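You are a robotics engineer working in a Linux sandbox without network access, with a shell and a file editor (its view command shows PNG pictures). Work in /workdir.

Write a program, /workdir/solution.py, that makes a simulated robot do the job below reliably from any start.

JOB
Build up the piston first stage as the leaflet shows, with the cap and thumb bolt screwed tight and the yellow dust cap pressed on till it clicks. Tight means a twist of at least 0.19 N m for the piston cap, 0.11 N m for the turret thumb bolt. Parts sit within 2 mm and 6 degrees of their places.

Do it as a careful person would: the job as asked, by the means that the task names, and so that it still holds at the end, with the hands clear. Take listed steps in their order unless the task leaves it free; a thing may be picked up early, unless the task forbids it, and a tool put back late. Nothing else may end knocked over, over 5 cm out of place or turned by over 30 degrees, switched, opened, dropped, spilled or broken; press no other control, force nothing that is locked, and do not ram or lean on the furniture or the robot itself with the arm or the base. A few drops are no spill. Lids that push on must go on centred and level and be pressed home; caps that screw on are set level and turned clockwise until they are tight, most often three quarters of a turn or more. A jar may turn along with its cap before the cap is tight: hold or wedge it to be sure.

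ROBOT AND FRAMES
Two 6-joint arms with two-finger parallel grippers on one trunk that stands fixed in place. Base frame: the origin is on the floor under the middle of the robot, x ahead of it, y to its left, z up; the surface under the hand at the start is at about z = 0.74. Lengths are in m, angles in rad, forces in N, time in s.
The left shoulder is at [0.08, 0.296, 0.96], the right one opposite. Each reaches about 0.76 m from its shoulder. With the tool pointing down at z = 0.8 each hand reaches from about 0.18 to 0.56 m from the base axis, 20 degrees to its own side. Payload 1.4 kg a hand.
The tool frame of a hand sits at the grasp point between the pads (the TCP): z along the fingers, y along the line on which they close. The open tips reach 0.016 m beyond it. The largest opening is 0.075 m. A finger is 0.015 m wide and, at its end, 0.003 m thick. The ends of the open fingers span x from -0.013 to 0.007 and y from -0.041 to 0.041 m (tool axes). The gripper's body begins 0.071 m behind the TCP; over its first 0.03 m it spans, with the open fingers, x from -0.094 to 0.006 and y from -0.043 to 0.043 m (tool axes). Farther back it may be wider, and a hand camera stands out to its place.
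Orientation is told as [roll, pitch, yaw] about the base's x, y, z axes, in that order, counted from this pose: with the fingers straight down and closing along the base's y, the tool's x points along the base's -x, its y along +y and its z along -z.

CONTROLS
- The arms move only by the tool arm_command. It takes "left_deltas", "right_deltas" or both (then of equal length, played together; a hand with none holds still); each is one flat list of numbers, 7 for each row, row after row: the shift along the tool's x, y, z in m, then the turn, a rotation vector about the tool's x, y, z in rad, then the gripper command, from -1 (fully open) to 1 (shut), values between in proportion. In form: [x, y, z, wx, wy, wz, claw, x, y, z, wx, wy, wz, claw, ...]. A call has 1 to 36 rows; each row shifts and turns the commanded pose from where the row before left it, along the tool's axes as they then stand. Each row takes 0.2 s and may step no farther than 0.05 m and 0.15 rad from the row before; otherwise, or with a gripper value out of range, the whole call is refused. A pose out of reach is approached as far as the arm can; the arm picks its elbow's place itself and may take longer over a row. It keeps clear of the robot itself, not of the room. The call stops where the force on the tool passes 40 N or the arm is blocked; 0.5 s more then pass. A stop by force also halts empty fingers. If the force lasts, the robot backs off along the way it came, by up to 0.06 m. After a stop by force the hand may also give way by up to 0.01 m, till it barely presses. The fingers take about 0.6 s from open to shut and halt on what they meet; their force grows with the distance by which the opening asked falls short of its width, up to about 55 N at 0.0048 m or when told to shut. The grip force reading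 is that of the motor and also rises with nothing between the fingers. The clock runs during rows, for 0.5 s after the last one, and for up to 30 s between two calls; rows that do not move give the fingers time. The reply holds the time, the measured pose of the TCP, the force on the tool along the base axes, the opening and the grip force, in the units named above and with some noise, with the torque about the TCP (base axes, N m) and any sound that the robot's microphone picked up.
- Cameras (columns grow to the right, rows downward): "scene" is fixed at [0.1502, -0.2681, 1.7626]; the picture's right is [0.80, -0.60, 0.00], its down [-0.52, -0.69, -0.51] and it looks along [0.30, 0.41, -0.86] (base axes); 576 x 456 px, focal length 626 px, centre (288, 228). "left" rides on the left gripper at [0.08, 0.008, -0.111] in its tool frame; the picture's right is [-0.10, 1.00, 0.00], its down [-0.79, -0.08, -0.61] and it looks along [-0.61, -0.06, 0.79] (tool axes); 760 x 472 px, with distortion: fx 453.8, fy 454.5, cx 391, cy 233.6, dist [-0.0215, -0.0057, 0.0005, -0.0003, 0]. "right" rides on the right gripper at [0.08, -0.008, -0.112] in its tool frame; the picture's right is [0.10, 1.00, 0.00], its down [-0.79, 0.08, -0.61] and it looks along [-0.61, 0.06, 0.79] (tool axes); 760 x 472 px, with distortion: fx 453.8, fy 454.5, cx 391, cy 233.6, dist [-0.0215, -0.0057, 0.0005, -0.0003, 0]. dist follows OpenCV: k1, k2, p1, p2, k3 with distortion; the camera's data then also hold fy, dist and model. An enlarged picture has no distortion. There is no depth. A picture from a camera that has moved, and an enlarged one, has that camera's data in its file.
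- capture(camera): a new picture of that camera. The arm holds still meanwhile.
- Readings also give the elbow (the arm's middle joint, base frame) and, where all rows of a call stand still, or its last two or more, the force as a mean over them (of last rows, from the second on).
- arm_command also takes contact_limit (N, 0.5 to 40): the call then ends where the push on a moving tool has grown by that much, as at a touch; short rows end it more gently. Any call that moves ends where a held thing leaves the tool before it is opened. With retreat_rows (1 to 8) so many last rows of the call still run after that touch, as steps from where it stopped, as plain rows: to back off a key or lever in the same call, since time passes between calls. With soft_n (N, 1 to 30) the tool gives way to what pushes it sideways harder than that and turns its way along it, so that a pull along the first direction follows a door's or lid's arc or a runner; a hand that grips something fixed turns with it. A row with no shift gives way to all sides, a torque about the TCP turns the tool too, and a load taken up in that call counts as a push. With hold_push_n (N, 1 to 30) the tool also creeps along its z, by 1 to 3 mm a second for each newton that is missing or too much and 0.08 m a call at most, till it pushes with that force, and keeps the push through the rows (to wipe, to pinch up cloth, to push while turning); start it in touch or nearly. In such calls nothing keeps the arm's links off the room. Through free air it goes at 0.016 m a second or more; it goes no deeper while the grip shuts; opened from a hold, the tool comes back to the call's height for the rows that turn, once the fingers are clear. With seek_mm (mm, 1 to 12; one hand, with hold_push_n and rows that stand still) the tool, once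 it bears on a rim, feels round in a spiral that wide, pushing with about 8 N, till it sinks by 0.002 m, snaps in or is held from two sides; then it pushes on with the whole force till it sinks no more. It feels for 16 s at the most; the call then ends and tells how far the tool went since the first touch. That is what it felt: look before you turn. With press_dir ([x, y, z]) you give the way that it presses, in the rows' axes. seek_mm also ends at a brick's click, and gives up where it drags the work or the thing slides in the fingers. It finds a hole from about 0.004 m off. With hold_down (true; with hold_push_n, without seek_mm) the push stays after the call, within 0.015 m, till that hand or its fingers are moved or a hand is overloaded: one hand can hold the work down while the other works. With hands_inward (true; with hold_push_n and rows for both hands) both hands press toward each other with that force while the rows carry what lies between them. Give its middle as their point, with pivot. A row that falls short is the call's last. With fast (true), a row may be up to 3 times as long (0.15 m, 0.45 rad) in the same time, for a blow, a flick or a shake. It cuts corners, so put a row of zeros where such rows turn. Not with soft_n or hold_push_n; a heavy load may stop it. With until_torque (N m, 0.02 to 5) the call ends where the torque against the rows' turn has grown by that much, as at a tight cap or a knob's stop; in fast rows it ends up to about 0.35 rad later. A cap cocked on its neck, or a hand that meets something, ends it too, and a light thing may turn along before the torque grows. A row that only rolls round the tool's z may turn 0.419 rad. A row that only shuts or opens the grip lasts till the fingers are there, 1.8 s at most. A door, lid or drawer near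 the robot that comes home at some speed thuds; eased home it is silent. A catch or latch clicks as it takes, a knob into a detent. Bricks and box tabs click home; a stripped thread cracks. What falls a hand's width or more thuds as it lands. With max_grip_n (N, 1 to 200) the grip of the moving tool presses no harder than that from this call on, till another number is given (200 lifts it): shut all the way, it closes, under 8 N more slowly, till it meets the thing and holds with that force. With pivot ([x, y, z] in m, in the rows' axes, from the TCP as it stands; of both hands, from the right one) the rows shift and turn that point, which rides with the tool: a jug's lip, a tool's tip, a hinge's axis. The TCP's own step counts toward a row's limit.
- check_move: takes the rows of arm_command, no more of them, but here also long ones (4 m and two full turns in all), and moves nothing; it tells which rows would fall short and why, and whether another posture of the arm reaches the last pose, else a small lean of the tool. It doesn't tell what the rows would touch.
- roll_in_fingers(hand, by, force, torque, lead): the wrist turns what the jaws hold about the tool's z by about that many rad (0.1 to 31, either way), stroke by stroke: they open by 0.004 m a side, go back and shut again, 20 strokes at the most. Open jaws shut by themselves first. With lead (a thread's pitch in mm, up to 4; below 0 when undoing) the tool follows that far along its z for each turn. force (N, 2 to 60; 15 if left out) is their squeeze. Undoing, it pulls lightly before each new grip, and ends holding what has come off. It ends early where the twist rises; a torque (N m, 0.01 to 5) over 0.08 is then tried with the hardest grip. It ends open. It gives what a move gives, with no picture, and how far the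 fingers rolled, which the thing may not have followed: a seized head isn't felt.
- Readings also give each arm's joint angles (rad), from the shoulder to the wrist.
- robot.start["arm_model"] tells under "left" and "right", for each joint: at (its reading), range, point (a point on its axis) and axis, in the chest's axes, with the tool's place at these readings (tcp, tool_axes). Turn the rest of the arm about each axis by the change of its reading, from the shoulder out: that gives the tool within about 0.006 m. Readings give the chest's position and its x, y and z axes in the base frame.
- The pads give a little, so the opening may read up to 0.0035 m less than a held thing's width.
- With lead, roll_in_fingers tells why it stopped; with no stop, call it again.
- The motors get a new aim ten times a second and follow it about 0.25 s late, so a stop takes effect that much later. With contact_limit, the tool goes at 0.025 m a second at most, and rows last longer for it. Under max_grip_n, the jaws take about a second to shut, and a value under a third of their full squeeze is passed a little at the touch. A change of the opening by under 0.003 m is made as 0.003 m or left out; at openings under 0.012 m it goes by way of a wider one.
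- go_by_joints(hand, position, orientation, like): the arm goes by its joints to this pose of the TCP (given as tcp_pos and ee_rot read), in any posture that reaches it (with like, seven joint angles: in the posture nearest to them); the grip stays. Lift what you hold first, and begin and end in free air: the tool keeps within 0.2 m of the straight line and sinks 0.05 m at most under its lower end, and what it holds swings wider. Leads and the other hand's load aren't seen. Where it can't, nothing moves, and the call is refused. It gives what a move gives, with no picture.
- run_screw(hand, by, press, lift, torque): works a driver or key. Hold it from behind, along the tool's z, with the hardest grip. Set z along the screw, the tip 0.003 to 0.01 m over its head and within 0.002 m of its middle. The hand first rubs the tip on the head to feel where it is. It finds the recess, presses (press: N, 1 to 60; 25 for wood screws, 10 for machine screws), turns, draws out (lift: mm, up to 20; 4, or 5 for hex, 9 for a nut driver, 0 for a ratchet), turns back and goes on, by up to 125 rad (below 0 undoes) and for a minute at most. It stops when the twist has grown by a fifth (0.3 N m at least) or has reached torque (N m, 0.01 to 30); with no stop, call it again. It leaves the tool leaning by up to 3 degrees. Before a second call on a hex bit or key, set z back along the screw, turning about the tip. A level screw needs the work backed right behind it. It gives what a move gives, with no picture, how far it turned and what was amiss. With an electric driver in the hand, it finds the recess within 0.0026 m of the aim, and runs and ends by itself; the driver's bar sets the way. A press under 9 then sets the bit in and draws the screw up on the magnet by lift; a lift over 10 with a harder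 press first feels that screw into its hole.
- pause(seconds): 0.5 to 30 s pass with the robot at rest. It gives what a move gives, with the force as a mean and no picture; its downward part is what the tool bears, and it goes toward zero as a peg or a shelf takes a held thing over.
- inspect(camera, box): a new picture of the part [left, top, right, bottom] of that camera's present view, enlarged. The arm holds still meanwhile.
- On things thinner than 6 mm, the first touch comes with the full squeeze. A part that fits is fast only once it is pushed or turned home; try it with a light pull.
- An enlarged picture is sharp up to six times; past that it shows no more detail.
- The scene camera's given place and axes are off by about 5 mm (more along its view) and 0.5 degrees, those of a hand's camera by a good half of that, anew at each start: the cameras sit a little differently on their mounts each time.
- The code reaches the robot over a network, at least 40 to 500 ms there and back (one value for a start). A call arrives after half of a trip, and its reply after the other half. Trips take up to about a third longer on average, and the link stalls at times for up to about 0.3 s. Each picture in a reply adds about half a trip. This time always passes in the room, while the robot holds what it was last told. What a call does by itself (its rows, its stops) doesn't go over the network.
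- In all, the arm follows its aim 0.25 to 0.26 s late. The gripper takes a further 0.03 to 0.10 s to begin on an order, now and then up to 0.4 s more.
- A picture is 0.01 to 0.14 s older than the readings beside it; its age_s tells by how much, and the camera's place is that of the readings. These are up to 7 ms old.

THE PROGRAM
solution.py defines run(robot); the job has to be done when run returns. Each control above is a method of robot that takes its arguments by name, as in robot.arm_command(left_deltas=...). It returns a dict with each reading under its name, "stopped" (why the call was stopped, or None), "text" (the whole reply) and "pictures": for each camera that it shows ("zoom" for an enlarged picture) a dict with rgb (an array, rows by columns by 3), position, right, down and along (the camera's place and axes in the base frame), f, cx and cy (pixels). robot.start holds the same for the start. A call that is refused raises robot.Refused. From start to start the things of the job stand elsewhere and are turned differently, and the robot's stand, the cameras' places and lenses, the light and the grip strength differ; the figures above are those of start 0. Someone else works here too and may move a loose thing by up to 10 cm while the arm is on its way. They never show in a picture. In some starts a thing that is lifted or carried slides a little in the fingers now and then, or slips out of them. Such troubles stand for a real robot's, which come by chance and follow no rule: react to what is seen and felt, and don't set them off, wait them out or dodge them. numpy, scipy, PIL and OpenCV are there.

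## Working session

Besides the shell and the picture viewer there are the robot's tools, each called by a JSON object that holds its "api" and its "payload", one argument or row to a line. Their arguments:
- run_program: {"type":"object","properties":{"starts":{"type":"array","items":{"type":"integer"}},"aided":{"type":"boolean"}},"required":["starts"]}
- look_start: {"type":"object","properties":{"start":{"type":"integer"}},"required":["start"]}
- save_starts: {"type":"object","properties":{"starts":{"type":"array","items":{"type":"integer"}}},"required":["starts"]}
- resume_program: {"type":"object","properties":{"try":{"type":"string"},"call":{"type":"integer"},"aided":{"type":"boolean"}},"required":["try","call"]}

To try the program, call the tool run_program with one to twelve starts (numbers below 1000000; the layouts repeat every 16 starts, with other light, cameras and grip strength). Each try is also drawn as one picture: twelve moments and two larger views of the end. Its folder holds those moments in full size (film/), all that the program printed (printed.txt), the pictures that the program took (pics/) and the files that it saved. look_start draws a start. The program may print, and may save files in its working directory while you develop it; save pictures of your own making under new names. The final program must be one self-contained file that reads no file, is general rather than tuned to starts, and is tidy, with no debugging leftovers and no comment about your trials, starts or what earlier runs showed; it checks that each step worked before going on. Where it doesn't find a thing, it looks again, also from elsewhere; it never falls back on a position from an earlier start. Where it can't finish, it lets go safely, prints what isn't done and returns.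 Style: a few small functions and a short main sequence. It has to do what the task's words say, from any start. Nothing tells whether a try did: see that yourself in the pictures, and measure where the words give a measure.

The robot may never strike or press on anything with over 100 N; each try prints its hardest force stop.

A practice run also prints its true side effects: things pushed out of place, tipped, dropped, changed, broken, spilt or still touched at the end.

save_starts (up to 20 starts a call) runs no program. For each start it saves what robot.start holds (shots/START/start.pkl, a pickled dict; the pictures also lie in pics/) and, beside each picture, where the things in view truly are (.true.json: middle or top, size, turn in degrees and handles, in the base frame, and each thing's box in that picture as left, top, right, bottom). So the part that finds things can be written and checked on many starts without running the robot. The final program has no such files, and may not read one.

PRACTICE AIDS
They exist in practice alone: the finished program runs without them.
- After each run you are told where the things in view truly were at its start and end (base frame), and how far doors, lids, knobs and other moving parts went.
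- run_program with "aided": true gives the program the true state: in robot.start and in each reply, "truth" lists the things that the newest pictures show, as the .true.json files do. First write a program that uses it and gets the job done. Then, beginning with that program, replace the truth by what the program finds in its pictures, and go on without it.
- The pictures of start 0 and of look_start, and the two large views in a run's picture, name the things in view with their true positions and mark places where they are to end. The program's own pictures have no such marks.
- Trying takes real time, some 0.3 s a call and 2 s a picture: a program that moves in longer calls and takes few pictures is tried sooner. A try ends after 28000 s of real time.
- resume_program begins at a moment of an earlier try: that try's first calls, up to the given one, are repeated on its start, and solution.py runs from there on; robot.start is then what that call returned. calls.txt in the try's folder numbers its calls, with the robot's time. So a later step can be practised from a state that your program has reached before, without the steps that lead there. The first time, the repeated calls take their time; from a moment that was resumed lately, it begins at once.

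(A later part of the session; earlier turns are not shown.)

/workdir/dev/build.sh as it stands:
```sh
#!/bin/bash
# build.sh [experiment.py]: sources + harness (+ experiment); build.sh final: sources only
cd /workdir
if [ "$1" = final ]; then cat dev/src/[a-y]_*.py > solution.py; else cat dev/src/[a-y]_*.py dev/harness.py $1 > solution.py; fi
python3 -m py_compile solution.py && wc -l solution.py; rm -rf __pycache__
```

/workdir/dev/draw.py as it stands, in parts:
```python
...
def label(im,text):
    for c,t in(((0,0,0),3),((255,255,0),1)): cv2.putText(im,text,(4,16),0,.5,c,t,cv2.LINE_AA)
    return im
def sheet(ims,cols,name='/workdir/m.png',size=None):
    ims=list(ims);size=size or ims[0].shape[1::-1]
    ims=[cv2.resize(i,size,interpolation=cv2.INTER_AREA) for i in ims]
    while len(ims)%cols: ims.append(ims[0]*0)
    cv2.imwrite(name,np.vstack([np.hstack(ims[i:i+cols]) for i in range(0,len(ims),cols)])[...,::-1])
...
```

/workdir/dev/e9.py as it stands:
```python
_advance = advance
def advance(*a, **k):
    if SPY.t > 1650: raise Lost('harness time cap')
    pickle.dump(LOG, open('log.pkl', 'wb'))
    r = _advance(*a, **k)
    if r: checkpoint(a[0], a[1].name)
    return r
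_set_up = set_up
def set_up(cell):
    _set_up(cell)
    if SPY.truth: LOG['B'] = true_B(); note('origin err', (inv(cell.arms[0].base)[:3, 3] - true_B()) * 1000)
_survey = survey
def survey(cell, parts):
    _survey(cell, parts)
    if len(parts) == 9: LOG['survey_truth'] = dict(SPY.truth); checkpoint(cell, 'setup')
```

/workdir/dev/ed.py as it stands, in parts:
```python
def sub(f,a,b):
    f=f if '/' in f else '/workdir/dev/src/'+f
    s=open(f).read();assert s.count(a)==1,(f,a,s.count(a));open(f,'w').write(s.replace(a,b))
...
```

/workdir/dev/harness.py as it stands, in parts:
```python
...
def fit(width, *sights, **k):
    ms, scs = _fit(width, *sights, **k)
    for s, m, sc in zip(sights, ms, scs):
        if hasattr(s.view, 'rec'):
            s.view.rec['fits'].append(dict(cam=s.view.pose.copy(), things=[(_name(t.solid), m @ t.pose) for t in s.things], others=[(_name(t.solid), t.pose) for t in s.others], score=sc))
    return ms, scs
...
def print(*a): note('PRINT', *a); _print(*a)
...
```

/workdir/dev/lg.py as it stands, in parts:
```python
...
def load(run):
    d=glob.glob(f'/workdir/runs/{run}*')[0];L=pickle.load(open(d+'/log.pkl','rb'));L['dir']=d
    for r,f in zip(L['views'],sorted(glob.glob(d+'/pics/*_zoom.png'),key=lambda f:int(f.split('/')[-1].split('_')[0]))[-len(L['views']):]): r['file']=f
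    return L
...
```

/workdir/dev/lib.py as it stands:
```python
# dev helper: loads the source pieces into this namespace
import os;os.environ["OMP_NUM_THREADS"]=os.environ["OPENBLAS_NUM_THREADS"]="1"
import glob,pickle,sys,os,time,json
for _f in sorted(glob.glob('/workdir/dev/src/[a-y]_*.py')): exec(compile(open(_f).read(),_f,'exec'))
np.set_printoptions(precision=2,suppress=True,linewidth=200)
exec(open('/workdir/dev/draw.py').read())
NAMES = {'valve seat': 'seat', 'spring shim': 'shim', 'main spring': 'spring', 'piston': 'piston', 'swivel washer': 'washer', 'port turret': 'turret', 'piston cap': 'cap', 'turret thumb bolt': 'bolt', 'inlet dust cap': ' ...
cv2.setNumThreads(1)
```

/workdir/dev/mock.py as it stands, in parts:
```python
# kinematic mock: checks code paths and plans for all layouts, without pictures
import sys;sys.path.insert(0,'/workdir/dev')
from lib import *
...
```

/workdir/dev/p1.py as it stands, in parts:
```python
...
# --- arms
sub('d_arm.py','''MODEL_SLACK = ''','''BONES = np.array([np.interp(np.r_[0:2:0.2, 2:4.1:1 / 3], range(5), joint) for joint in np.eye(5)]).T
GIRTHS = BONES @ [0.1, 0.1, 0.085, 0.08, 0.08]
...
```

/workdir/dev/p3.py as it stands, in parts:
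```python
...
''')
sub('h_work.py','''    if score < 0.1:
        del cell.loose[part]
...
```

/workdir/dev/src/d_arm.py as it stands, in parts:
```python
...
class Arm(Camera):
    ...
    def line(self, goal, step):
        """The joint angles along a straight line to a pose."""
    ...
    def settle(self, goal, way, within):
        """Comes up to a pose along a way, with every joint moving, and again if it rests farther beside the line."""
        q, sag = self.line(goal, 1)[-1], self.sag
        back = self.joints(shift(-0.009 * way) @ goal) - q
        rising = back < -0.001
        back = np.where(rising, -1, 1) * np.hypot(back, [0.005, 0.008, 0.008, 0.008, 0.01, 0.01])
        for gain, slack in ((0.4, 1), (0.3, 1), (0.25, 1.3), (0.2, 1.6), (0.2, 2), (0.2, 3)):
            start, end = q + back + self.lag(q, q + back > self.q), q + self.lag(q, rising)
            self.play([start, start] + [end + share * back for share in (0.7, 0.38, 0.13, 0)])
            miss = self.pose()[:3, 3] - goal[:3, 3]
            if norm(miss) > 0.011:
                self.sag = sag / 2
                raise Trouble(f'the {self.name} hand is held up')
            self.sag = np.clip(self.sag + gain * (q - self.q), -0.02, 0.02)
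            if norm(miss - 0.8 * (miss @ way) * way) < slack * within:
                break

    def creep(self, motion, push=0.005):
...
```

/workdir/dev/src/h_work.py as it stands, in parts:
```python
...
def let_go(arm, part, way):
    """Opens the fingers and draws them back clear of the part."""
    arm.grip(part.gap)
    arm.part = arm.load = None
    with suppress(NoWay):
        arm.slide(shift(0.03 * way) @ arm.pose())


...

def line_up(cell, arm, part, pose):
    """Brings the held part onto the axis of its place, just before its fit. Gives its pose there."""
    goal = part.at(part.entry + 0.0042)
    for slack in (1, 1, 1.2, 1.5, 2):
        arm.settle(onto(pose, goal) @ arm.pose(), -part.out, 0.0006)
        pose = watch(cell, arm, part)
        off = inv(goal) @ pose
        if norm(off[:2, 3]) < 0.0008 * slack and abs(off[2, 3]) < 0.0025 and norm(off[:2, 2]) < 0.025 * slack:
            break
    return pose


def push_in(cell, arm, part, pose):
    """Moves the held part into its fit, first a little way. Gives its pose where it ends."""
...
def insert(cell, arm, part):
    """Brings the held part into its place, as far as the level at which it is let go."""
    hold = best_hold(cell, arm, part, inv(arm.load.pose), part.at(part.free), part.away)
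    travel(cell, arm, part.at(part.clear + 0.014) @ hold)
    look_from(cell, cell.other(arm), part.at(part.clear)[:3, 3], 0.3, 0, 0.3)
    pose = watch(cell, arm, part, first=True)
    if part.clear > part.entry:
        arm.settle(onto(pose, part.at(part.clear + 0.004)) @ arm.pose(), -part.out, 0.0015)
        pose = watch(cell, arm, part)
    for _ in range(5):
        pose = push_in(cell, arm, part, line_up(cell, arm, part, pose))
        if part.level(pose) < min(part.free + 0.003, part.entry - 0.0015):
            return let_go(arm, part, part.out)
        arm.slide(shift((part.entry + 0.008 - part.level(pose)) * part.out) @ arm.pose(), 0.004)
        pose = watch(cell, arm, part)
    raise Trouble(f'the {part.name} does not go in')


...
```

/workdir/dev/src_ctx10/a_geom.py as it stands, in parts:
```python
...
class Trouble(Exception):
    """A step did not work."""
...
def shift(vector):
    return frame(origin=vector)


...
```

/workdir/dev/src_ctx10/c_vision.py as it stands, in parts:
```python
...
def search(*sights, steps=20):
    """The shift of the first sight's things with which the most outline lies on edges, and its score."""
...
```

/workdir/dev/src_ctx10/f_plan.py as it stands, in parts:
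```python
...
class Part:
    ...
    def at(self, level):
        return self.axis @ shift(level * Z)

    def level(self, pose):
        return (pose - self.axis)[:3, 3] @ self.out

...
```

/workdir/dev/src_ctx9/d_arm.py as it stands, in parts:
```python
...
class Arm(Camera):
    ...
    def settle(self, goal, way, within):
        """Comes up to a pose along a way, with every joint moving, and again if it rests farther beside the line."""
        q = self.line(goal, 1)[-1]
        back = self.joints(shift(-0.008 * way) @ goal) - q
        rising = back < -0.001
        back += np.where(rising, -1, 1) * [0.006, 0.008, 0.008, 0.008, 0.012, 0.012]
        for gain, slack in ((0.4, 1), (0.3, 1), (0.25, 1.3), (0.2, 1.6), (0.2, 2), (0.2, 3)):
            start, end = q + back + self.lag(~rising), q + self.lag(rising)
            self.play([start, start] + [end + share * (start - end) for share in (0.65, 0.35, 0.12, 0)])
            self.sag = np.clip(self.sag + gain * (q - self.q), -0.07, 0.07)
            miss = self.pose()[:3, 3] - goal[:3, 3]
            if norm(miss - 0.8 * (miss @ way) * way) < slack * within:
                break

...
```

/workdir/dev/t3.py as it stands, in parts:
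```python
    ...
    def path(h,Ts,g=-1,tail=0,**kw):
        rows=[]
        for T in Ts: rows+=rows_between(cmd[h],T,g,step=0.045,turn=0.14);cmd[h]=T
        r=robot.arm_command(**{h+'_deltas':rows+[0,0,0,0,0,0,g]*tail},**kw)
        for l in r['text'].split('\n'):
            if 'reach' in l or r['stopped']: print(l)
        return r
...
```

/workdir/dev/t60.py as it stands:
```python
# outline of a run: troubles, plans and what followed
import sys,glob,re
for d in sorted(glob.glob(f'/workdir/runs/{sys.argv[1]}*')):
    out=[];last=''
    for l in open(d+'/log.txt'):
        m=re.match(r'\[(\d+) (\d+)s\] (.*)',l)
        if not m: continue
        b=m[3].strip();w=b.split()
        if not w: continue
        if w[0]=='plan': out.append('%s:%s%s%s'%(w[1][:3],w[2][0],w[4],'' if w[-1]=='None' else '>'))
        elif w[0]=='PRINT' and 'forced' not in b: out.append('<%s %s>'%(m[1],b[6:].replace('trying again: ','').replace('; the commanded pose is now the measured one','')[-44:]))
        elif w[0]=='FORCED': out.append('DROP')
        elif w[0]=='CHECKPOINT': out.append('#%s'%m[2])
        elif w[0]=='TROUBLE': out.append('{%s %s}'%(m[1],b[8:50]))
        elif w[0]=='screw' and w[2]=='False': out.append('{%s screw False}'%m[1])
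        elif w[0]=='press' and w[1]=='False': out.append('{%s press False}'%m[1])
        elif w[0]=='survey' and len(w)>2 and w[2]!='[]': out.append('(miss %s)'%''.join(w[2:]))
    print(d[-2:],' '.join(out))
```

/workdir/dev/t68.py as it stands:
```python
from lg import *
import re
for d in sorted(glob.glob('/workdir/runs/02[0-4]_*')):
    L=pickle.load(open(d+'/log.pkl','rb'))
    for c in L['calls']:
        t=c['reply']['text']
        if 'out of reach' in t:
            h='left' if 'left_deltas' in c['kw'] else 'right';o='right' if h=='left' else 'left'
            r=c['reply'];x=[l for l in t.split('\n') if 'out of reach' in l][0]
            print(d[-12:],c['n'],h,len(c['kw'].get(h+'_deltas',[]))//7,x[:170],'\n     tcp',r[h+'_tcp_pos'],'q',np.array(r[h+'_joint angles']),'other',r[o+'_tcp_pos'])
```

```bash
cd /workdir; cat > dev/t73.py <<'E'
import re,glob,sys,numpy as np,pickle
np.set_printoptions(precision=1,suppress=True,linewidth=200)
from collections import defaultdict
ENTRY=dict(seat=86,shim=86,spring=86,piston=86,cap=119,washer=150.3,turret=150.3,bolt=150.3,dust=52.7)
res=defaultdict(list);dr=defaultdict(list)
for d in sorted(sum((glob.glob(f'/workdir/runs/{r}_*') for r in sys.argv[1:]),[])):
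    part=None;last=None;n=0;pend=None
    L=pickle.load(open(d+'/log.pkl','rb'));B=-L['views'][0]['base'][:3,3]
    for l in open(d+'/log.txt'):
        m=re.search(r'\] plan (\w+) (\w+) lean (\S+)',l)
        if m or 'seen_at_place' in l or 'put_away' in l:
            if part and n: res[part].append((n,d.split('start')[1]))
            n=0;last=None
            if m: part,arm,lean=m.groups()
        m=re.search(r'watch xyz \[(.*?)\]',l)
        if m:
            x=np.array(m.group(1).split(),float)
            if pend is not None and part!='dust':
                u=B[:2]-[.06,.3 if arm=='left' else -.3];r=np.linalg.norm(u);u/=r;R=np.array([u,[-u[1],u[0]]])
                dr[part].append((r,*(R@pend[:2]),*(R@(x-pend)[:2]),x[2]<ENTRY[part]-1.5,float(lean)))
            pend=None;last=x
        if 'creep' in l and last is not None and last[2]>ENTRY[part]: n+=1;pend=last
for p,v in res.items(): print(p,len(v),[x for x in v if x[0]>1])
A=np.array(sum(dr.values(),[]))
for lo,hi in ((0,.42),(.42,.48),(.48,.54),(.54,.7)):
    k=(A[:,0]>=lo)&(A[:,0]<hi)&(A[:,5]>0)
    print(lo,hi,k.sum(),'start',A[k,1:3].mean(0),A[k,1:3].std(0),'drift',A[k,3:5].mean(0),A[k,3:5].std(0))
for p,v in dr.items():
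    v=np.array(v);k=v[:,5]>0;print(p,'drift',v[k,3:5].mean(0),v[k,3:5].std(0),'fails',v[~k][:,[0,1,2,3,4,6]].round(1).tolist())
E
python3 dev/t73.py 022 023
```

```text
seat 24 [(2, '83'), (2, '89')]
shim 21 [(3, '102'), (6, '96'), (3, '97'), (2, '99')]
spring 19 []
piston 20 [(3, '96')]
cap 20 [(2, '81'), (5, '101'), (4, '96'), (2, '98')]
washer 16 [(2, '104'), (2, '105'), (2, '106'), (2, '97')]
turret 13 [(2, '91'), (3, '104'), (2, '105')]
bolt 13 [(2, '85'), (2, '87'), (2, '89'), (2, '105'), (2, '110')]
dust 13 []
0 0.42 30 start [-0.  -0.1] [0.3 0.4] drift [ 0.  -0.1] [0.4 0.4]
0.42 0.48 36 start [0.1 0. ] [0.4 0.4] drift [-0.1 -0.1] [0.6 0.4]
0.48 0.54 55 start [0.  0.1] [0.4 0.3] drift [ 0.1 -0.3] [0.6 0.3]
0.54 0.7 28 start [0.  0.1] [0.4 0.4] drift [-0.  -0.3] [0.6 0.3]
seat drift [ 0.1 -0.5] [0.7 0.4] fails [[0.5, -0.3, 0.0, 0.9, -0.2, -23.0]]
shim drift [ 0.  -0.2] [0.5 0.3] fails [[0.6, 0.7, -0.2, 6.1, -0.7, -52.0], [0.6, -0.2, -0.6, 5.4, -0.7, -52.0], [0.4, 0.6, -0.2, 1.2, 0.1, -0.0], [0.5, 0.3, -0.5, 2.0, -0.1, -23.0], [0.5, 0.2, 0.4, 1.5, -0.2, -23.0], [0.5, -0.2, 0.2, 1.5, -0.0, -23.0], [0.5, -0.1, -0.6, 6.6, -1.1, -23.0], [0.5, 0.3, 0.0, 1.4, -0.2, -23.0], [0.5, 3.1, -0.2, -2.9, 0.6, 15.0], [0.5, -0.4, 0.3, 1.0, -0.2, -45.0], [0.5, 0.6, -0.4, 0.0, 0.3, -45.0], [0.6, 0.4, 0.3, 0.5, -0.2, -30.0]]
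spring drift [-0.1 -0.1] [0.8 0.3] fails []
piston drift [-0.2 -0.2] [0.5 0.4] fails [[0.4, -0.5, -0.5, 1.7, -1.7, 45.0], [0.5, 0.6, -0.2, 1.1, -0.7, -82.0], [0.5, -0.5, -0.3, 1.6, -0.2, -82.0]]
cap drift [ 0.  -0.2] [0.5 0.2] fails [[0.4, -0.1, -0.3, -0.0, 2.0, 45.0], [0.4, -0.1, 0.6, 1.0, 0.1, -60.0], [0.4, -0.1, 0.6, 1.2, -0.2, -60.0], [0.5, -0.5, -2.2, 0.2, 0.8, 38.0], [0.5, 0.3, 0.5, 1.4, -0.6, -60.0], [0.5, 0.4, 0.2, 1.5, -0.4, -60.0], [0.5, 0.7, -0.0, 1.4, -0.7, -68.0]]
washer drift [ 0.2 -0.1] [0.4 0.3] fails [[0.6, 0.6, 0.1, 6.8, -0.6, -45.0], [0.4, 0.5, 0.0, -2.1, -0.2, -0.0], [0.4, 0.1, -0.2, -0.6, 0.4, 7.0]]
turret drift [-0.1 -0.2] [0.4 0.2] fails [[0.5, -0.5, -0.1, 1.2, -0.4, -30.0]]
bolt drift [-0.1  0.2] [0.5 0.4] fails [[0.5, -0.5, 0.0, 1.4, -1.3, -30.0], [0.4, 0.4, -0.6, 0.5, -0.0, -68.0], [0.5, 0.2, 0.4, 0.6, 0.1, -38.0], [0.5, 0.4, -0.2, -0.0, 0.2, -30.0]]
```

```bash
cd /workdir; cat > /tmp/ed1.py <<'E'
import sys;sys.path.insert(0,'/workdir/dev')
from ed import *
sub('h_work.py','''def line_up(cell, arm, part, pose):
    """Brings the held part onto the axis of its place, just before its fit. Gives its pose there."""
    goal = part.at(part.entry + 0.0042)
''','''def line_up(cell, arm, part, pose, bias):
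    """Brings the held part onto the axis of its place, but for a bias, just before its fit. Gives its pose there."""
    goal = part.at(part.entry + 0.0042) @ shift(bias)
''')
sub('h_work.py','''    for _ in range(5):
        pose = push_in(cell, arm, part, line_up(cell, arm, part, pose))
        if part.level(pose) < min(part.free + 0.003, part.entry - 0.0015):
            return let_go(arm, part, part.out)
''','''    bias = np.zeros(3)
    for _ in range(5):
        pose = push_in(cell, arm, part, line_up(cell, arm, part, pose, bias))
        if part.level(pose) < min(part.free + 0.003, part.entry - 0.0015):
            return let_go(arm, part, part.out)
        bias = 0.6 * bias - np.clip((inv(part.axis) @ pose)[:3, 3], -0.0015, 0.0015) * [0.4, 0.4, 0]
''')
sub('d_arm.py','''        q, sag = self.line(goal, 1)[-1], self.sag
''','''        q = self.line(goal, 1)[-1]
''')
sub('d_arm.py','''            if norm(miss) > 0.011:
                self.sag = sag / 2
                raise Trouble(f'the {self.name} hand is held up')
            self.sag = np.clip(self.sag + gain * (q - self.q), -0.02, 0.02)
            if norm(miss - 0.8 * (miss @ way) * way) < slack * within:
                break
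''','''            if norm(miss) > 0.011 and not self.sag.any():
                break
            self.sag = np.clip(self.sag + gain * (q - self.q), -0.02, 0.02) * (norm(miss) < 0.011)
            if norm(miss - 0.8 * (miss @ way) * way) < slack * within:
                break
        if norm(miss) > 0.011:
            raise Trouble(f'the {self.name} hand is held up')
''')
E
python3 /tmp/ed1.py; sed -n 1,200p dev/mock.py | head -70; time python3 dev/mock.py 1 14 2>&1 | tail -12
```

```text
# kinematic mock: checks code paths and plans for all layouts, without pictures
import sys;sys.path.insert(0,'/workdir/dev')
from lib import *
import lib
exec(open('/workdir/dev/fake.py').read())
class Mock:
    class Refused(Exception): pass
    def __init__(s,cell): s.cell=cell;s.t=0;s.cmd={a.name:a.foot@forward(a.q) for a in cell.arms};s.gap={a.name:OPEN for a in cell.arms};s.width=0;s.turned=0;s.need=99
    def reply(s,stopped=None):
        r=dict(stopped=stopped,text='snap')
        for a in s.cell.arms:
            p=a.foot@forward(backward(inv(a.foot)@s.cmd[a.name]));r[a.name+'_tcp_pos']=p[:3,3];r[a.name+'_ee_rot']=Rotation.from_matrix(p[:3,:3]@DOWN).as_euler('xyz');r[a.name+'_grip_width']=s.gap[a.name];r[a.name+'_wrist_torque']=[0,0,.5*(s.turned>s.need and s.gap[a.name]==s.width)]
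        return r
    def arm_command(s,until_torque=None,max_grip_n=None,**k):
        (n,d),=k.items();n=n[:-7];d=np.reshape(d,(-1,7));s.t+=.2*len(d)+.8
        assert norm(d[:,:3],axis=1).max()<=.05 and norm(d[:,3:6],axis=1).max()<=.15
        for r in d: s.cmd[n]=s.cmd[n]@frame(rot(r[3:6]),r[:3])
        g=(1-d[-1,6])/2*OPEN;s.gap[n]=g if g>0 else s.width
        if g==0 and not any(a.load for a in s.cell.arms): s.turned+=norm(d[:,3:6],axis=1).sum()
        return s.reply()
    def go_by_joints(s,hand,position,orientation):
        s.cmd[hand]=frame(Rotation.from_euler('xyz',orientation).as_matrix()@DOWN,position);return s.reply()
lib.FRICTION*=0;lib.STIFFNESS=lib.STIFFNESS*1e6
lib.recheck=lambda *a:None;lib.sight=lambda *a:None
lib.watch=lambda cell,arm,part,first=False:arm.pose()@arm.load.pose
lib.seen_at_place=lambda cell,arm,part:part.home+(max(cell.arms[0].robot.need-cell.arms[0].robot.turned,0)/6283 if part.thread else 0)
lib.side_view=lambda *a:type('V',(),dict(regions=lambda s,t:(),surface=lambda s:[1]))()
_bs=lib.turn_home
def th(arm,part,start,stroke,level):
    arm.robot.width=2*part.solid.radius;OUT.append('[%s lean %.0f stroke %.0f]'%(arm.name[0],np.degrees(np.arccos(-start[2,2])),np.degrees(stroke)));return _bs(arm,part,start,stroke,level)
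lib.turn_home=th
def nosurvey(cell,parts): raise RuntimeError('survey '+parts[0].name)
lib.survey=nosurvey
_plan=lib.plan
def plan2(cell,part,*a):
    tr=_plan(cell,part,*a);R=cell.arms[0].robot;R.width=part.widths[tr.grasp];R.turned=0;R.need=part.thread[0]*6.283 if part.thread else 99;g=part.grasps[tr.grasp]
    OUT.append('%s:%s%.0f/%.1f%s'%(part.name[:3],tr.arm.name[0],np.arctan2(-g[0,2],-g[2,2])/DEG,tr.cost,'' if tr.target is None else '>'));return tr
lib.plan=plan2;lib.print=lambda *a:OUT.append(str(a)[16:46])
def go(s):
    global OUT;OUT=[];pass
    cell,B=fake_cell(s);R=Mock(cell)
    for a in cell.arms: a.robot=R
    try:
        sh=lambda p:np.zeros((2,len(p.grasps)))
        lib.persist(6,lib.secure,cell,CAP,sh(CAP))
        for p in PARTS:
            try:
                if not lib.persist(14,lib.advance,cell,p,sh(p)): OUT.append('FAILED');break
            except RuntimeError as e: OUT.append(str(e));cell.stack.append(Thing(p.solid,p.at(p.home)))
        for a in cell.arms: lib.persist(3,lib.withdraw,cell,a)
    except Exception as e:
        import traceback;OUT.append(traceback.format_exc()[-70:])
    return '%d %.0fs '%(s,R.t)+' '.join(OUT)
if __name__=='__main__':
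    from multiprocessing import Pool
    for l in Pool(2).imap(go,[int(a) for a in sys.argv[1:]] or range(16)): print(l)
1 728s cap:l112/1.9> sea:r-15/0.3 shi:r-7/0.4 spr:r-0/0.1 pis:r15/0.1 cap:r45/0.4 [r lean 8 stroke 165] was:r-0/0.3 tur:r-7/0.2 bol:r-15/0.1 [r lean 8 stroke 165] dus:l-52/3.6> dus:l90/1.4
14 685s sea:r-0/0.2 shi:r-0/0.3 spr:r-7/0.1 pis:r-7/0.1 cap:r60/0.7 [r lean 8 stroke 165] was:r-0/0.3 tur:r-7/0.2 bol:l-30/0.3 [r lean 8 stroke 165] dus:r52/11.4> dus:l90/1.4
real	0m14.768s
user	0m24.250s
sys	0m0.388s
```

```bash
cd /workdir; cp -r dev/src dev/src_ctx11a; dev/build.sh dev/e9.py
```

```text
1764 solution.py
```

{"api": "run_program", "payload": {
  "starts": [112,113,114,115,116,117,118,119,120,121,122,126]
}}

```text
start 112: the program ran to its end; ended at 1507 s after 810 calls; force stops 0; side effects: none; picture: runs/024_start112/film.png
truly, at the start (base frame, m): valve seat middle [0.357, 0.113, 0.748], turned 148.0 degrees; spring shim middle [0.435, 0.26, 0.761], turned -90.0 degrees; main spring middle [0.624, 0.32, 0.765], turned 59.0 degrees; piston middle [0.446, 0.173, 0.773], turned 70.0 degrees; swivel washer middle [0.43, -0.055, 0.761], turned -90.0 degrees; port turret middle [0.39, 0.049, 0.762], turned -77.0 degrees; piston cap middle [0.45, 0.341, 0.772], turned 9.0 degrees; turret thumb bolt middle [0.633, 0.242, 0.763], turned -47.0 degrees; inlet dust cap middle [0.61, -0.133, 0.761], turned 71.0 degrees; first stage job board middle [0.505, 0.07, 0.755], turned -90.0 degrees; first stage body middle [0.53, 0.07, 0.794], turned -90.0 degrees
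truly, at the end (base frame, m): spring shim middle [0.53, 0.07, 0.83], turned -164.0 degrees; piston middle [0.53, 0.07, 0.847], turned 9.0 degrees; swivel washer middle [0.53, 0.07, 0.877], turned -122.0 degrees; port turret middle [0.531, 0.07, 0.89], turned -123.0 degrees; piston cap middle [0.53, 0.07, 0.86], turned -143.0 degrees; turret thumb bolt middle [0.53, 0.07, 0.902], turned -94.0 degrees; inlet dust cap middle [0.482, 0.07, 0.802], turned 90.0 degrees
trying again: stopped in row 5 (left hand): the held thing left the tool; the commanded pose is now the measured one
trying again: stopped in row 4 (left hand): the held thing left the tool; the commanded pose is now the measured one
all parts are mounted

start 113: the program ran to its end; ended at 1293 s after 650 calls; force stops 0; side effects: none; picture: runs/024_start113/film.png
truly, at the start (base frame, m): valve seat middle [0.373, 0.092, 0.759], turned -152.0 degrees; spring shim middle [0.285, 0.11, 0.761], turned -90.0 degrees; main spring middle [0.305, 0.046, 0.765], turned -167.0 degrees; piston middle [0.223, -0.199, 0.773], turned -169.0 degrees; swivel washer middle [0.28, -0.205, 0.761], turned -90.0 degrees; port turret middle [0.471, -0.305, 0.762], turned 177.0 degrees; piston cap middle [0.217, 0.06, 0.772], turned 123.0 degrees; turret thumb bolt middle [0.45, -0.353, 0.763], turned 100.0 degrees; inlet dust cap middle [0.255, -0.095, 0.761], turned -47.0 degrees; first stage body middle [0.38, -0.08, 0.794], turned -90.0 degrees; first stage job board middle [0.355, -0.08, 0.755], turned -90.0 degrees; first stage leaflet middle [0.632, -0.097, 0.873], turned -94.0 degrees; blue hose middle [0.502, -0.505, 0.744]
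truly, at the end (base frame, m): valve seat middle [0.381, -0.081, 0.817], turned -137.0 degrees; spring shim middle [0.38, -0.08, 0.83], turned 90.0 degrees; main spring middle [0.381, -0.08, 0.846], turned 117.0 degrees; piston middle [0.381, -0.081, 0.847], turned -5.0 degrees; swivel washer middle [0.381, -0.08, 0.877], turned -165.0 degrees; port turret middle [0.38, -0.081, 0.89], turned 133.0 degrees; piston cap middle [0.38, -0.08, 0.86], turned -65.0 degrees; turret thumb bolt middle [0.38, -0.08, 0.902], turned 136.0 degrees; inlet dust cap middle [0.332, -0.08, 0.802], turned -90.0 degrees; blue hose middle [0.502, -0.505, 0.744]; red hose middle [0.502, -0.623, 0.744]; first stage body middle [0.38, -0.08, 0.794], turned -90.0 degrees; first stage job board middle [0.355, -0.08, 0.755], turned -90.0 degrees
trying again: the left arm fell short
all parts are mounted

start 114: the program ran to its end; ended at 1130 s after 668 calls; force stops 0; side effects: none; picture: runs/024_start114/film.png
truly, at the start (base frame, m): valve seat middle [0.539, 0.128, 0.759], turned 127.0 degrees; spring shim middle [0.335, 0.16, 0.761], turned -90.0 degrees; main spring middle [0.31, -0.056, 0.765], turned -171.0 degrees; piston middle [0.356, 0.339, 0.762], turned 124.0 degrees; swivel washer middle [0.33, -0.155, 0.761], turned -90.0 degrees; port turret middle [0.368, -0.274, 0.762], turned 174.0 degrees; piston cap middle [0.4, 0.198, 0.772], turned 25.0 degrees; turret thumb bolt middle [0.426, -0.211, 0.763], turned -106.0 degrees; inlet dust cap middle [0.482, -0.15, 0.761], turned -59.0 degrees; first stage body middle [0.43, -0.03, 0.794], turned -90.0 degrees; first stage job board middle [0.405, -0.03, 0.755], turned -90.0 degrees; first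 stage leaflet middle [0.673, 0.021, 0.873], turned -89.0 degrees
truly, at the end (base frame, m): valve seat middle [0.43, -0.03, 0.817], turned 149.0 degrees; spring shim middle [0.43, -0.03, 0.83], turned -150.0 degrees; main spring middle [0.43, -0.031, 0.846], turned 113.0 degrees; piston middle [0.43, -0.03, 0.847], turned -87.0 degrees; piston cap middle [0.43, -0.03, 0.86], turned -32.0 degrees; inlet dust cap middle [0.381, -0.03, 0.802], turned -90.0 degrees; blue hose middle [0.552, -0.455, 0.744]; red hose middle [0.552, -0.573, 0.744]
trying again: the piston lies at another angle
trying again: the left arm fell short
all parts are mounted

start 115: the program ran to its end; ended at 1565 s after 982 calls; force stops 0; side effects: none; picture: runs/024_start115/film.png
truly, at the start (base frame, m): valve seat middle [0.642, 0.141, 0.759], turned -149.0 degrees; spring shim middle [0.435, 0.21, 0.761], turned -90.0 degrees; main spring middle [0.336, 0.091, 0.753], turned -84.0 degrees; piston middle [0.417, 0.089, 0.773], turned -6.0 degrees; swivel washer middle [0.43, -0.105, 0.761], turned -90.0 degrees; port turret middle [0.417, -0.24, 0.762], turned -36.0 degrees; piston cap middle [0.622, 0.048, 0.772], turned 178.0 degrees; turret thumb bolt middle [0.505, 0.208, 0.763], turned 110.0 degrees; inlet dust cap middle [0.418, -0.059, 0.761], turned -82.0 degrees; first stage body middle [0.53, 0.02, 0.794], turned -90.0 degrees; first stage job board middle [0.505, 0.02, 0.755], turned -90.0 degrees
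truly, at the end (base frame, m): valve seat middle [0.531, 0.02, 0.817], turned -164.0 degrees; spring shim middle [0.53, 0.02, 0.83], turned -165.0 degrees; main spring middle [0.531, 0.02, 0.846], turned -121.0 degrees; piston middle [0.531, 0.02, 0.847], turned -55.0 degrees; swivel washer middle [0.53, 0.019, 0.877], turned -60.0 degrees; port turret middle [0.531, 0.02, 0.89], turned -66.0 degrees; piston cap middle [0.53, 0.02, 0.86], turned 101.0 degrees; turret thumb bolt middle [0.53, 0.02, 0.902], turned -113.0 degrees; inlet dust cap middle [0.482, 0.02, 0.802], turned 90.0 degrees
trying again: the cap does not go in
trying again: the bolt is not where it was
trying again: the dust lies at another angle
all parts are mounted

start 116: the program ran to its end; ended at 1344 s after 686 calls; force stops 0; side effects: none; picture: runs/024_start116/film.png
truly, at the start (base frame, m): valve seat middle [0.312, 0.2, 0.759], turned -54.0 degrees; spring shim middle [0.335, 0.16, 0.761], turned -90.0 degrees; main spring middle [0.36, 0.116, 0.765], turned -84.0 degrees; piston middle [0.498, 0.211, 0.773], turned -179.0 degrees; swivel washer middle [0.33, -0.155, 0.761], turned -90.0 degrees; port turret middle [0.255, -0.063, 0.758], turned -105.0 degrees; piston cap middle [0.296, 0.02, 0.772], turned 78.0 degrees; turret thumb bolt middle [0.534, 0.157, 0.763], turned -74.0 degrees; inlet dust cap middle [0.269, -0.238, 0.761], turned -158.0 degrees; first stage body middle [0.43, -0.03, 0.794], turned -90.0 degrees; first stage job board middle [0.405, -0.03, 0.755], turned -90.0 degrees; first stage leaflet middle [0.692, -0.107, 0.873], turned -96.0 degrees
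truly, at the end (base frame, m): valve seat middle [0.43, -0.03, 0.817], turned -9.0 degrees; spring shim middle [0.43, -0.03, 0.83], turned -76.0 degrees; main spring middle [0.431, -0.03, 0.846], turned -128.0 degrees; piston middle [0.43, -0.03, 0.847], turned 150.0 degrees; swivel washer middle [0.43, -0.03, 0.877], turned -74.0 degrees; port turret middle [0.431, -0.03, 0.89], turned 177.0 degrees; piston cap middle [0.43, -0.03, 0.86], turned 151.0 degrees; turret thumb bolt middle [0.43, -0.03, 0.902], turned -115.0 degrees; inlet dust cap middle [0.381, -0.03, 0.802], turned -90.0 degrees; blue hose middle [0.552, -0.455, 0.744]; red hose middle [0.552, -0.573, 0.744]
trying again: the cap is not where it was
all parts are mounted

start 117: the program ran to its end; ended at 1573 s after 827 calls; force stops 0; side effects: none; picture: runs/024_start117/film.png
truly, at the start (base frame, m): valve seat middle [0.406, 0.307, 0.759], turned -8.0 degrees; spring shim middle [0.335, 0.26, 0.761], turned -90.0 degrees; main spring middle [0.344, 0.159, 0.765], turned 100.0 degrees; piston middle [0.268, 0.326, 0.773], turned 89.0 degrees; swivel washer middle [0.33, -0.055, 0.761], turned -90.0 degrees; port turret middle [0.305, 0.026, 0.762], turned 32.0 degrees; piston cap middle [0.265, 0.165, 0.772], turned 79.0 degrees; turret thumb bolt middle [0.294, -0.194, 0.763], turned 54.0 degrees; inlet dust cap middle [0.485, -0.118, 0.761], turned -43.0 degrees; first stage body middle [0.43, 0.07, 0.794], turned -90.0 degrees; first stage job board middle [0.405, 0.07, 0.755], turned -90.0 degrees; first stage leaflet middle [0.688, 0.145, 0.873], turned -91.0 degrees
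truly, at the end (base frame, m): valve seat middle [0.431, 0.07, 0.817], turned -24.0 degrees; spring shim middle [0.43, 0.07, 0.83], turned 0.0 degrees; main spring middle [0.431, 0.07, 0.846], turned 132.0 degrees; piston middle [0.43, 0.07, 0.847], turned -160.0 degrees; swivel washer middle [0.43, 0.069, 0.877], turned -91.0 degrees; port turret middle [0.43, 0.07, 0.89], turned 61.0 degrees; piston cap middle [0.43, 0.07, 0.86], turned -160.0 degrees; turret thumb bolt middle [0.43, 0.07, 0.902], turned 96.0 degrees; inlet dust cap middle [0.382, 0.07, 0.802], turned 90.0 degrees; blue hose middle [0.552, -0.355, 0.744]; red hose middle [0.552, -0.473, 0.744]; green hose middle [0.552, -0.591, 0.744]
trying again: stopped in row 6 (left hand): the held thing left the tool; the commanded pose is now the measured one
trying again: the piston is not where it was
all parts are mounted

start 118: the program ran to its end; ended at 1413 s after 672 calls; force stops 0; side effects: none; picture: runs/024_start118/film.png
truly, at the start (base frame, m): valve seat middle [0.588, 0.026, 0.759], turned -100.0 degrees; spring shim middle [0.385, 0.16, 0.761], turned -90.0 degrees; main spring middle [0.285, 0.195, 0.753], turned -89.0 degrees; piston middle [0.417, 0.217, 0.773], turned -104.0 degrees; swivel washer middle [0.38, -0.155, 0.761], turned -90.0 degrees; port turret middle [0.563, -0.154, 0.762], turned -86.0 degrees; piston cap middle [0.579, 0.167, 0.772], turned -2.0 degrees; turret thumb bolt middle [0.327, -0.258, 0.763], turned 104.0 degrees; inlet dust cap middle [0.351, -0.056, 0.761], turned 34.0 degrees; first stage body middle [0.48, -0.03, 0.794], turned -90.0 degrees; first stage job board middle [0.455, -0.03, 0.755], turned -90.0 degrees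; first stage leaflet middle [0.71, -0.03, 0.873], turned -90.0 degrees
truly, at the end (base frame, m): valve seat middle [0.481, -0.03, 0.817], turned -116.0 degrees; spring shim middle [0.481, -0.03, 0.83], turned -135.0 degrees; main spring middle [0.48, -0.03, 0.846], turned 149.0 degrees; piston middle [0.481, -0.03, 0.847], turned 169.0 degrees; swivel washer middle [0.481, -0.03, 0.877], turned -46.0 degrees; port turret middle [0.481, -0.03, 0.89], turned -46.0 degrees; piston cap middle [0.481, -0.03, 0.86], turned -52.0 degrees; inlet dust cap middle [0.432, -0.03, 0.802], turned -90.0 degrees; blue hose middle [0.602, -0.455, 0.744]
all parts are mounted

start 119: the program ran to its end; ended at 1224 s after 631 calls; force stops 0; side effects: none; picture: runs/024_start119/film.png
truly, at the start (base frame, m): valve seat middle [0.487, 0.225, 0.748], turned 144.0 degrees; spring shim middle [0.335, 0.11, 0.761], turned -90.0 degrees; main spring middle [0.524, 0.07, 0.765], turned 10.0 degrees; piston middle [0.53, 0.183, 0.773], turned -156.0 degrees; swivel washer middle [0.33, -0.205, 0.761], turned -90.0 degrees; port turret middle [0.343, -0.117, 0.762], turned 24.0 degrees; piston cap middle [0.329, -0.002, 0.772], turned 28.0 degrees; turret thumb bolt middle [0.379, -0.303, 0.763], turned -116.0 degrees; inlet dust cap middle [0.527, -0.004, 0.761], turned -144.0 degrees; first stage body middle [0.43, -0.08, 0.794], turned -90.0 degrees; first stage job board middle [0.405, -0.08, 0.755], turned -90.0 degrees; first stage leaflet middle [0.695, -0.035, 0.873], turned -95.0 degrees
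truly, at the end (base frame, m): valve seat middle [0.43, -0.08, 0.817], turned -169.0 degrees; spring shim middle [0.43, -0.08, 0.83], turned -105.0 degrees; main spring middle [0.431, -0.08, 0.846], turned -18.0 degrees; piston middle [0.431, -0.08, 0.847], turned 143.0 degrees; port turret middle [0.431, -0.08, 0.89], turned 99.0 degrees; piston cap middle [0.43, -0.08, 0.86], turned 121.0 degrees; inlet dust cap middle [0.382, -0.08, 0.802], turned -90.0 degrees; blue hose middle [0.553, -0.505, 0.744]; first stage body middle [0.43, -0.08, 0.794], turned -90.0 degrees
all parts are mounted

start 120: the program ran to its end; ended at 1329 s after 676 calls; force stops 0; side effects: none; picture: runs/024_start120/film.png
truly, at the start (base frame, m): valve seat middle [0.386, 0.109, 0.759], turned -123.0 degrees; spring shim middle [0.335, 0.11, 0.761], turned -90.0 degrees; main spring middle [0.524, 0.077, 0.765], turned -179.0 degrees; piston middle [0.513, 0.136, 0.773], turned 155.0 degrees; swivel washer middle [0.33, -0.205, 0.761], turned -90.0 degrees; port turret middle [0.291, -0.025, 0.762], turned 155.0 degrees; piston cap middle [0.341, 0.244, 0.761], turned 86.0 degrees; turret thumb bolt middle [0.28, -0.327, 0.763], turned -71.0 degrees; inlet dust cap middle [0.36, 0.023, 0.761], turned -22.0 degrees; first stage body middle [0.43, -0.08, 0.794], turned -90.0 degrees; first stage job board middle [0.405, -0.08, 0.755], turned -90.0 degrees; first stage leaflet middle [0.681, -0.07, 0.873], turned -88.0 degrees
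truly, at the end (base frame, m): valve seat middle [0.43, -0.08, 0.817], turned -123.0 degrees; spring shim middle [0.431, -0.08, 0.83], turned -119.0 degrees; main spring middle [0.43, -0.08, 0.846], turned -17.0 degrees; piston middle [0.43, -0.08, 0.847], turned 125.0 degrees; port turret middle [0.431, -0.08, 0.89], turned 125.0 degrees; piston cap middle [0.43, -0.08, 0.86], turned -104.0 degrees; turret thumb bolt middle [0.43, -0.08, 0.902], turned -117.0 degrees; inlet dust cap middle [0.381, -0.08, 0.802], turned -90.0 degrees; blue hose middle [0.553, -0.505, 0.744]; first stage body middle [0.43, -0.08, 0.794], turned -90.0 degrees; first stage job board middle [0.405, -0.08, 0.755], turned -90.0 degrees
trying again: stopped in row 5 (left hand): the held thing left the tool; the commanded pose is now the measured one
trying again: stopped in row 6 (right hand): the held thing left the tool; the commanded pose is now the measured one
all parts are mounted

start 121: the program ran to its end; ended at 1508 s after 849 calls; force stops 0; side effects: none; picture: runs/024_start121/film.png
truly, at the start (base frame, m): valve seat middle [0.391, 0.099, 0.759], turned -59.0 degrees; spring shim middle [0.435, 0.26, 0.761], turned -90.0 degrees; main spring middle [0.529, 0.238, 0.765], turned -168.0 degrees; piston middle [0.414, 0.359, 0.762], turned -110.0 degrees; swivel washer middle [0.43, -0.055, 0.761], turned -90.0 degrees; port turret middle [0.623, -0.199, 0.762], turned -136.0 degrees; piston cap middle [0.542, 0.302, 0.772], turned -130.0 degrees; turret thumb bolt middle [0.486, -0.088, 0.763], turned -99.0 degrees; inlet dust cap middle [0.599, -0.083, 0.761], turned -104.0 degrees; first stage body middle [0.53, 0.07, 0.794], turned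 -90.0 degrees; first stage job board middle [0.505, 0.07, 0.755], turned -90.0 degrees; red hose middle [0.652, -0.473, 0.744]; blue hose middle [0.652, -0.355, 0.744]
truly, at the end (base frame, m): valve seat middle [0.53, 0.07, 0.817], turned 3.0 degrees; spring shim middle [0.531, 0.07, 0.83], turned 180.0 degrees; main spring middle [0.53, 0.07, 0.846], turned -123.0 degrees; piston middle [0.53, 0.07, 0.847], turned -96.0 degrees; swivel washer middle [0.531, 0.07, 0.877], turned -108.0 degrees; port turret middle [0.531, 0.07, 0.89], turned -78.0 degrees; piston cap middle [0.53, 0.07, 0.86], turned 89.0 degrees; turret thumb bolt middle [0.53, 0.07, 0.902], turned -87.0 degrees; inlet dust cap middle [0.482, 0.07, 0.802], turned -90.0 degrees
trying again: stopped in row 5 (left hand): the held thing left the tool; the commanded pose is now the measured one
trying again: the left arm fell short
trying again: stopped in row 5 (left hand): the held thing left the tool; the commanded pose is now the measured one
trying again: the right arm fell short
trying again: stopped in row 5 (left hand): the held thing left the tool; the commanded pose is now the measured one
trying again: the right arm fell short
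all parts are mounted

start 122: the program ran to its end; ended at 1222 s after 607 calls; force stops 0; side effects: none; picture: runs/024_start122/film.png
truly, at the start (base frame, m): spring shim middle [0.285, 0.11, 0.761], turned -90.0 degrees; main spring middle [0.317, 0.036, 0.765], turned -71.0 degrees; piston middle [0.269, -0.059, 0.773], turned 23.0 degrees; swivel washer middle [0.28, -0.205, 0.761], turned -90.0 degrees; port turret middle [0.245, -0.292, 0.762], turned -17.0 degrees; piston cap middle [0.277, 0.196, 0.772], turned -40.0 degrees; turret thumb bolt middle [0.413, -0.203, 0.763], turned -77.0 degrees; inlet dust cap middle [0.413, -0.266, 0.761], turned -102.0 degrees; first stage body middle [0.38, -0.08, 0.794], turned -90.0 degrees; first stage job board middle [0.355, -0.08, 0.755], turned -90.0 degrees; first stage leaflet middle [0.628, -0.136, 0.873], turned -95.0 degrees
truly, at the end (base frame, m): spring shim middle [0.38, -0.08, 0.83], turned 78.0 degrees; main spring middle [0.38, -0.08, 0.846], turned 65.0 degrees; piston middle [0.38, -0.08, 0.847], turned -7.0 degrees; swivel washer middle [0.38, -0.08, 0.877], turned 180.0 degrees; port turret middle [0.38, -0.08, 0.89], turned 88.0 degrees; piston cap middle [0.38, -0.08, 0.86], turned 65.0 degrees; turret thumb bolt middle [0.38, -0.08, 0.902], turned -76.0 degrees; inlet dust cap middle [0.331, -0.08, 0.802], turned -90.0 degrees; blue hose middle [0.502, -0.505, 0.744]; first stage body middle [0.38, -0.08, 0.794], turned -90.0 degrees; red hose middle [0.502, -0.623, 0.744]; first stage job board middle [0.355, -0.08, 0.755], turned -90.0 degrees; blue hose plug middle [0.607, -0.473, 0.747], turned -90.0 degrees
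trying again: the right arm fell short
all parts are mounted

start 126: the program ran to its end; ended at 1266 s after 671 calls; force stops 0; side effects: none; picture: runs/024_start126/film.png
truly, at the start (base frame, m): valve seat middle [0.232, 0.023, 0.759], turned -43.0 degrees; spring shim middle [0.285, 0.11, 0.761], turned -90.0 degrees; main spring middle [0.341, 0.05, 0.765], turned -142.0 degrees; piston middle [0.444, -0.275, 0.773], turned 17.0 degrees; swivel washer middle [0.28, -0.205, 0.761], turned -90.0 degrees; port turret middle [0.24, -0.049, 0.762], turned 162.0 degrees; piston cap middle [0.458, 0.034, 0.772], turned -143.0 degrees; turret thumb bolt middle [0.474, 0.101, 0.763], turned 157.0 degrees; inlet dust cap middle [0.203, -0.195, 0.756], turned -79.0 degrees; first stage body middle [0.38, -0.08, 0.794], turned -90.0 degrees; first stage job board middle [0.355, -0.08, 0.755], turned -90.0 degrees; first stage leaflet middle [0.629, -0.077, 0.873], turned -88.0 degrees; blue hose middle [0.502, -0.505, 0.744]; blue hose plug middle [0.607, -0.473, 0.747], turned -90.0 degrees
truly, at the end (base frame, m): valve seat middle [0.38, -0.08, 0.817], turned -178.0 degrees; spring shim middle [0.381, -0.08, 0.83], turned 60.0 degrees; main spring middle [0.38, -0.081, 0.846], turned 175.0 degrees; piston middle [0.38, -0.08, 0.847], turned 19.0 degrees; swivel washer middle [0.38, -0.081, 0.877], turned -150.0 degrees; port turret middle [0.38, -0.08, 0.89], turned 102.0 degrees; piston cap middle [0.38, -0.08, 0.86], turned 52.0 degrees; turret thumb bolt middle [0.38, -0.08, 0.902], turned 90.0 degrees; inlet dust cap middle [0.331, -0.08, 0.802], turned -90.0 degrees; blue hose middle [0.502, -0.505, 0.744]; red hose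 middle [0.502, -0.623, 0.744]; first stage body middle [0.38, -0.08, 0.794], turned -90.0 degrees; first stage job board middle [0.355, -0.08, 0.755], turned -90.0 degrees; blue hose plug middle [0.607, -0.473, 0.747], turned -90.0 degrees
trying again: stopped in row 29 (right hand): the held thing left the tool; the commanded pose is now the measured one
all parts are mounted
```

```bash
cd /workdir; python3 dev/t60.py 024 | cut -c1-700; python3 dev/t68.py | grep -A1 024_ | cut -c1-230; cat > dev/t74.py <<'E'
# last view of the stack in each start of a run
from lg import *
ims=[]
for d in sorted(glob.glob(f'/workdir/runs/{sys.argv[1]}_*')):
    f=sorted(glob.glob(d+'/pics/*_zoom.png'),key=lambda f:int(f.split('/')[-1].split('_')[0]))[-1]
    im=cv2.imread(f)[::-1,::-1,::-1].copy() if 0 else cv2.imread(f)[...,::-1].copy()
    ims.append(label(np.ascontiguousarray(im[::-1,::-1]),d.split('start')[1]))
sheet(ims,4,size=(456,283))
E
python3 dev/t74.py 024
```

```text
12 #78 cap:l-90> <55  5 (left hand): the held thing left the tool> cap:l-112> sea:l-23 #234 shi:l-23 #291 spr:l-30 #337 pis:l-30 #412 cap:l-60 #736 was:l-30 #831 tur:l-30 <473  4 (left hand): the held thing left the tool> tur:r-45 #936 bol:l-38 #1299 dus:r30 #1501 <810 all parts are mounted>
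13 #86 cap:l112> sea:l-23 #208 shi:l7 #277 spr:r-0 #332 pis:r15 #390 cap:r45 #637 was:r-15 #689 tur:r-15 #748 bol:r-15 #1071 dus:l-52> dus:l-90 <578 the left arm fell short> dus:l-98 #1286 <650 all parts are mounted>
14 #72 sea:l-23 #144 shi:l-15 #190 spr:r-15 #238 pis:l-142> pis:r60 <187 the piston lies at another angle> pis:r38 #331 cap:l-68 <232 the left arm fell short> cap:r52 #597 was:r-15 #638 tur:r-15 #696 bol:r-15 #997 dus:r-52> dus:r75 #1125 <668 all parts are mounted>
15 #130 cap:l45> sea:l-38 #244 shi:l-30 #317 spr:r75 #368 pis:l-30 #423 cap:l-30 <403 the cap does not go in> cap:r-38 #859 was:l-30 #898 tur:r-38 #965 bol:l-38 <645 the bolt is not where it was> bol:l128> bol:l-75 #1319 dus:r30 dus:l-165> dus:r82 <915 the dust lies at another angle> dus:r82 #1560 <982 all parts are mounted>
16 #117 cap:l90> sea:l-23 #213 shi:l-15 #258 spr:r-23 #312 pis:l-23 #366 cap:l-60 <212 the cap is not where it was> cap:l52 #758 was:r-15 #815 tur:r38 #864 bol:l-30 #1179 dus:l-52> dus:l75 #1338 <686 all parts are mounted>
17 #74 cap:l98> sea:l-7 #172 shi:l-0 #225 spr:l-7 #271 pis:l-15 <173  6 (left hand): the held thing left the tool> pis:l75 <227 the piston is not where it was> (miss ['piston']) pis:l105> pis:l-52 #712 cap:l-60 #989 was:l-15 #1034 tur:l-15 #1089 bol:l-30 #1416 dus:r-52> dus:r75 #1567 <827 all parts are mounted>
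18 #191 cap:l-112> sea:l-30 #317 shi:l-23 #373 spr:l-82 #456 pis:l-30 #519 cap:r60 #803 was:r-23 #850 tur:r-23 #915 bol:r-23 #1289 dus:r30 #1406 <672 all parts are mounted>
19 #103 sea:l-30 #182 shi:r-15 #243 spr:l-30 #293 pis:l-30 #366 cap:l-68 #613 was:r-15 #673 tur:r-15 #738 bol:r-15 #1067 dus:r-52> dus:r75 #1218 <631 all parts are mounted>
20 #88 cap:l82> sea:r-23 #198 shi:r-0 #242 spr:l-30 <145  5 (left hand): the held thing left the tool> spr:l68 #346 pis:l-30 #404 cap:r45 <234 6 (right hand): the held thing left the tool> cap:l-68 #725 was:r-7 #776 tur:r-15 #830 bol:r-15 #1174 dus:l-52> dus:l75 #1322 <676 all parts are mounted>
21 #78 sea:l-23 #132 shi:l-23 #174 spr:l-30 #223 pis:l-30 #268 cap:l60 <186  5 (left hand): the held thing left the tool> cap:l52 <220 the left arm fell short> cap:l38 <238  5 (left hand): the held thing left the tool> cap:l75 <278 the right arm fell short> cap:l38 <295  5 (left hand): the held thing left the tool> cap:l75 <347 the right arm fell short> cap:r75> cap:l-60 #963 was:l-30 #1022 tur:r-45 #1087 bol:l-30 #1412 dus:r-52 #1502 <849 all parts are mounted>
22 #87 cap:l-60> sea:r7 <73 the right arm fell short> sea:r7 #210 shi:r-0 #278 spr:r-0 #334 pis:r-7 #391 cap:r-7 #626 was:r-0 #686 tur:r7 #758 bol:r-15 #1069 dus:r-52> dus:r82 #1216 <607 all parts are mounted>
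26 #199 sea:r-0 #258 shi:r-0 #310 spr:r-0 #362 pis:r-15 #414 cap:l60 #650 was:r-7 #701 tur:r-7 #751 bol:l-30 #1065 dus:r52> <581 9 (right hand): the held thing left the tool> dus:l-52> dus:l90 #1260 <671 all parts are mounted>
024_start113 577 left 18 left hand out of reach, approached as far as the arm can: row 18 (row 18: the arm would meet the robot's body; short by 0.006 m and 0.0 rad) 
     tcp [0.3002, -0.0815, 0.8136] q [ 0.86  0.84  0.    2.51 -1.44  0.92 -1.82] other [0.2665, -0.3995, 1.0304]
024_start114 231 left 30 left hand out of reach, approached as far as the arm can: row 7 (row 7: joint 4 at its end (1 is at the shoulder); short by 0.007 m and 0.0 rad) 
     tcp [0.3589, 0.1854, 0.9705] q [0.18 0.44 0.   1.39 1.45 1.34 0.53] other [0.2673, -0.3992, 1.0315]
024_start121 219 left 13 left hand out of reach, approached as far as the arm can: row 8 (row 8: the arm would meet the other arm; short by 0.003 m and 0.0 rad) 
     tcp [0.5265, 0.0662, 0.8832] q [ 0.78  1.07  0.    1.02  1.05  2.51 -1.6 ] other [0.5118, -0.1398, 0.9054]
024_start121 277 right 20 right hand out of reach, approached as far as the arm can: row 19 (row 19: the arm would meet the other arm; short by 0.006 m and 0.035 rad) 
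     tcp [0.5104, -0.1489, 0.9088] q [ 0.07  0.61  0.    1.51  0.69  0.54 -1.22] other [0.5284, 0.0686, 0.9303]
024_start121 346 right 20 right hand out of reach, approached as far as the arm can: row 19 (row 19: the arm would meet the other arm; short by 0.005 m and 0.017 rad) 
     tcp [0.5093, -0.1471, 0.9077] q [ 0.07  0.62  0.    1.51  0.7   0.53 -1.23] other [0.5287, 0.0681, 0.9312]
024_start122 72 right 6 right hand out of reach, approached as far as the arm can: row 1 (row 1: the arm would meet the robot's body; short by 0.022 m and 0.035 rad) 
     tcp [0.197, -0.0337, 0.8106] q [1.07 0.56 0.   1.84 0.85 1.55 0.07] other [0.268, 0.4004, 1.0315]
```

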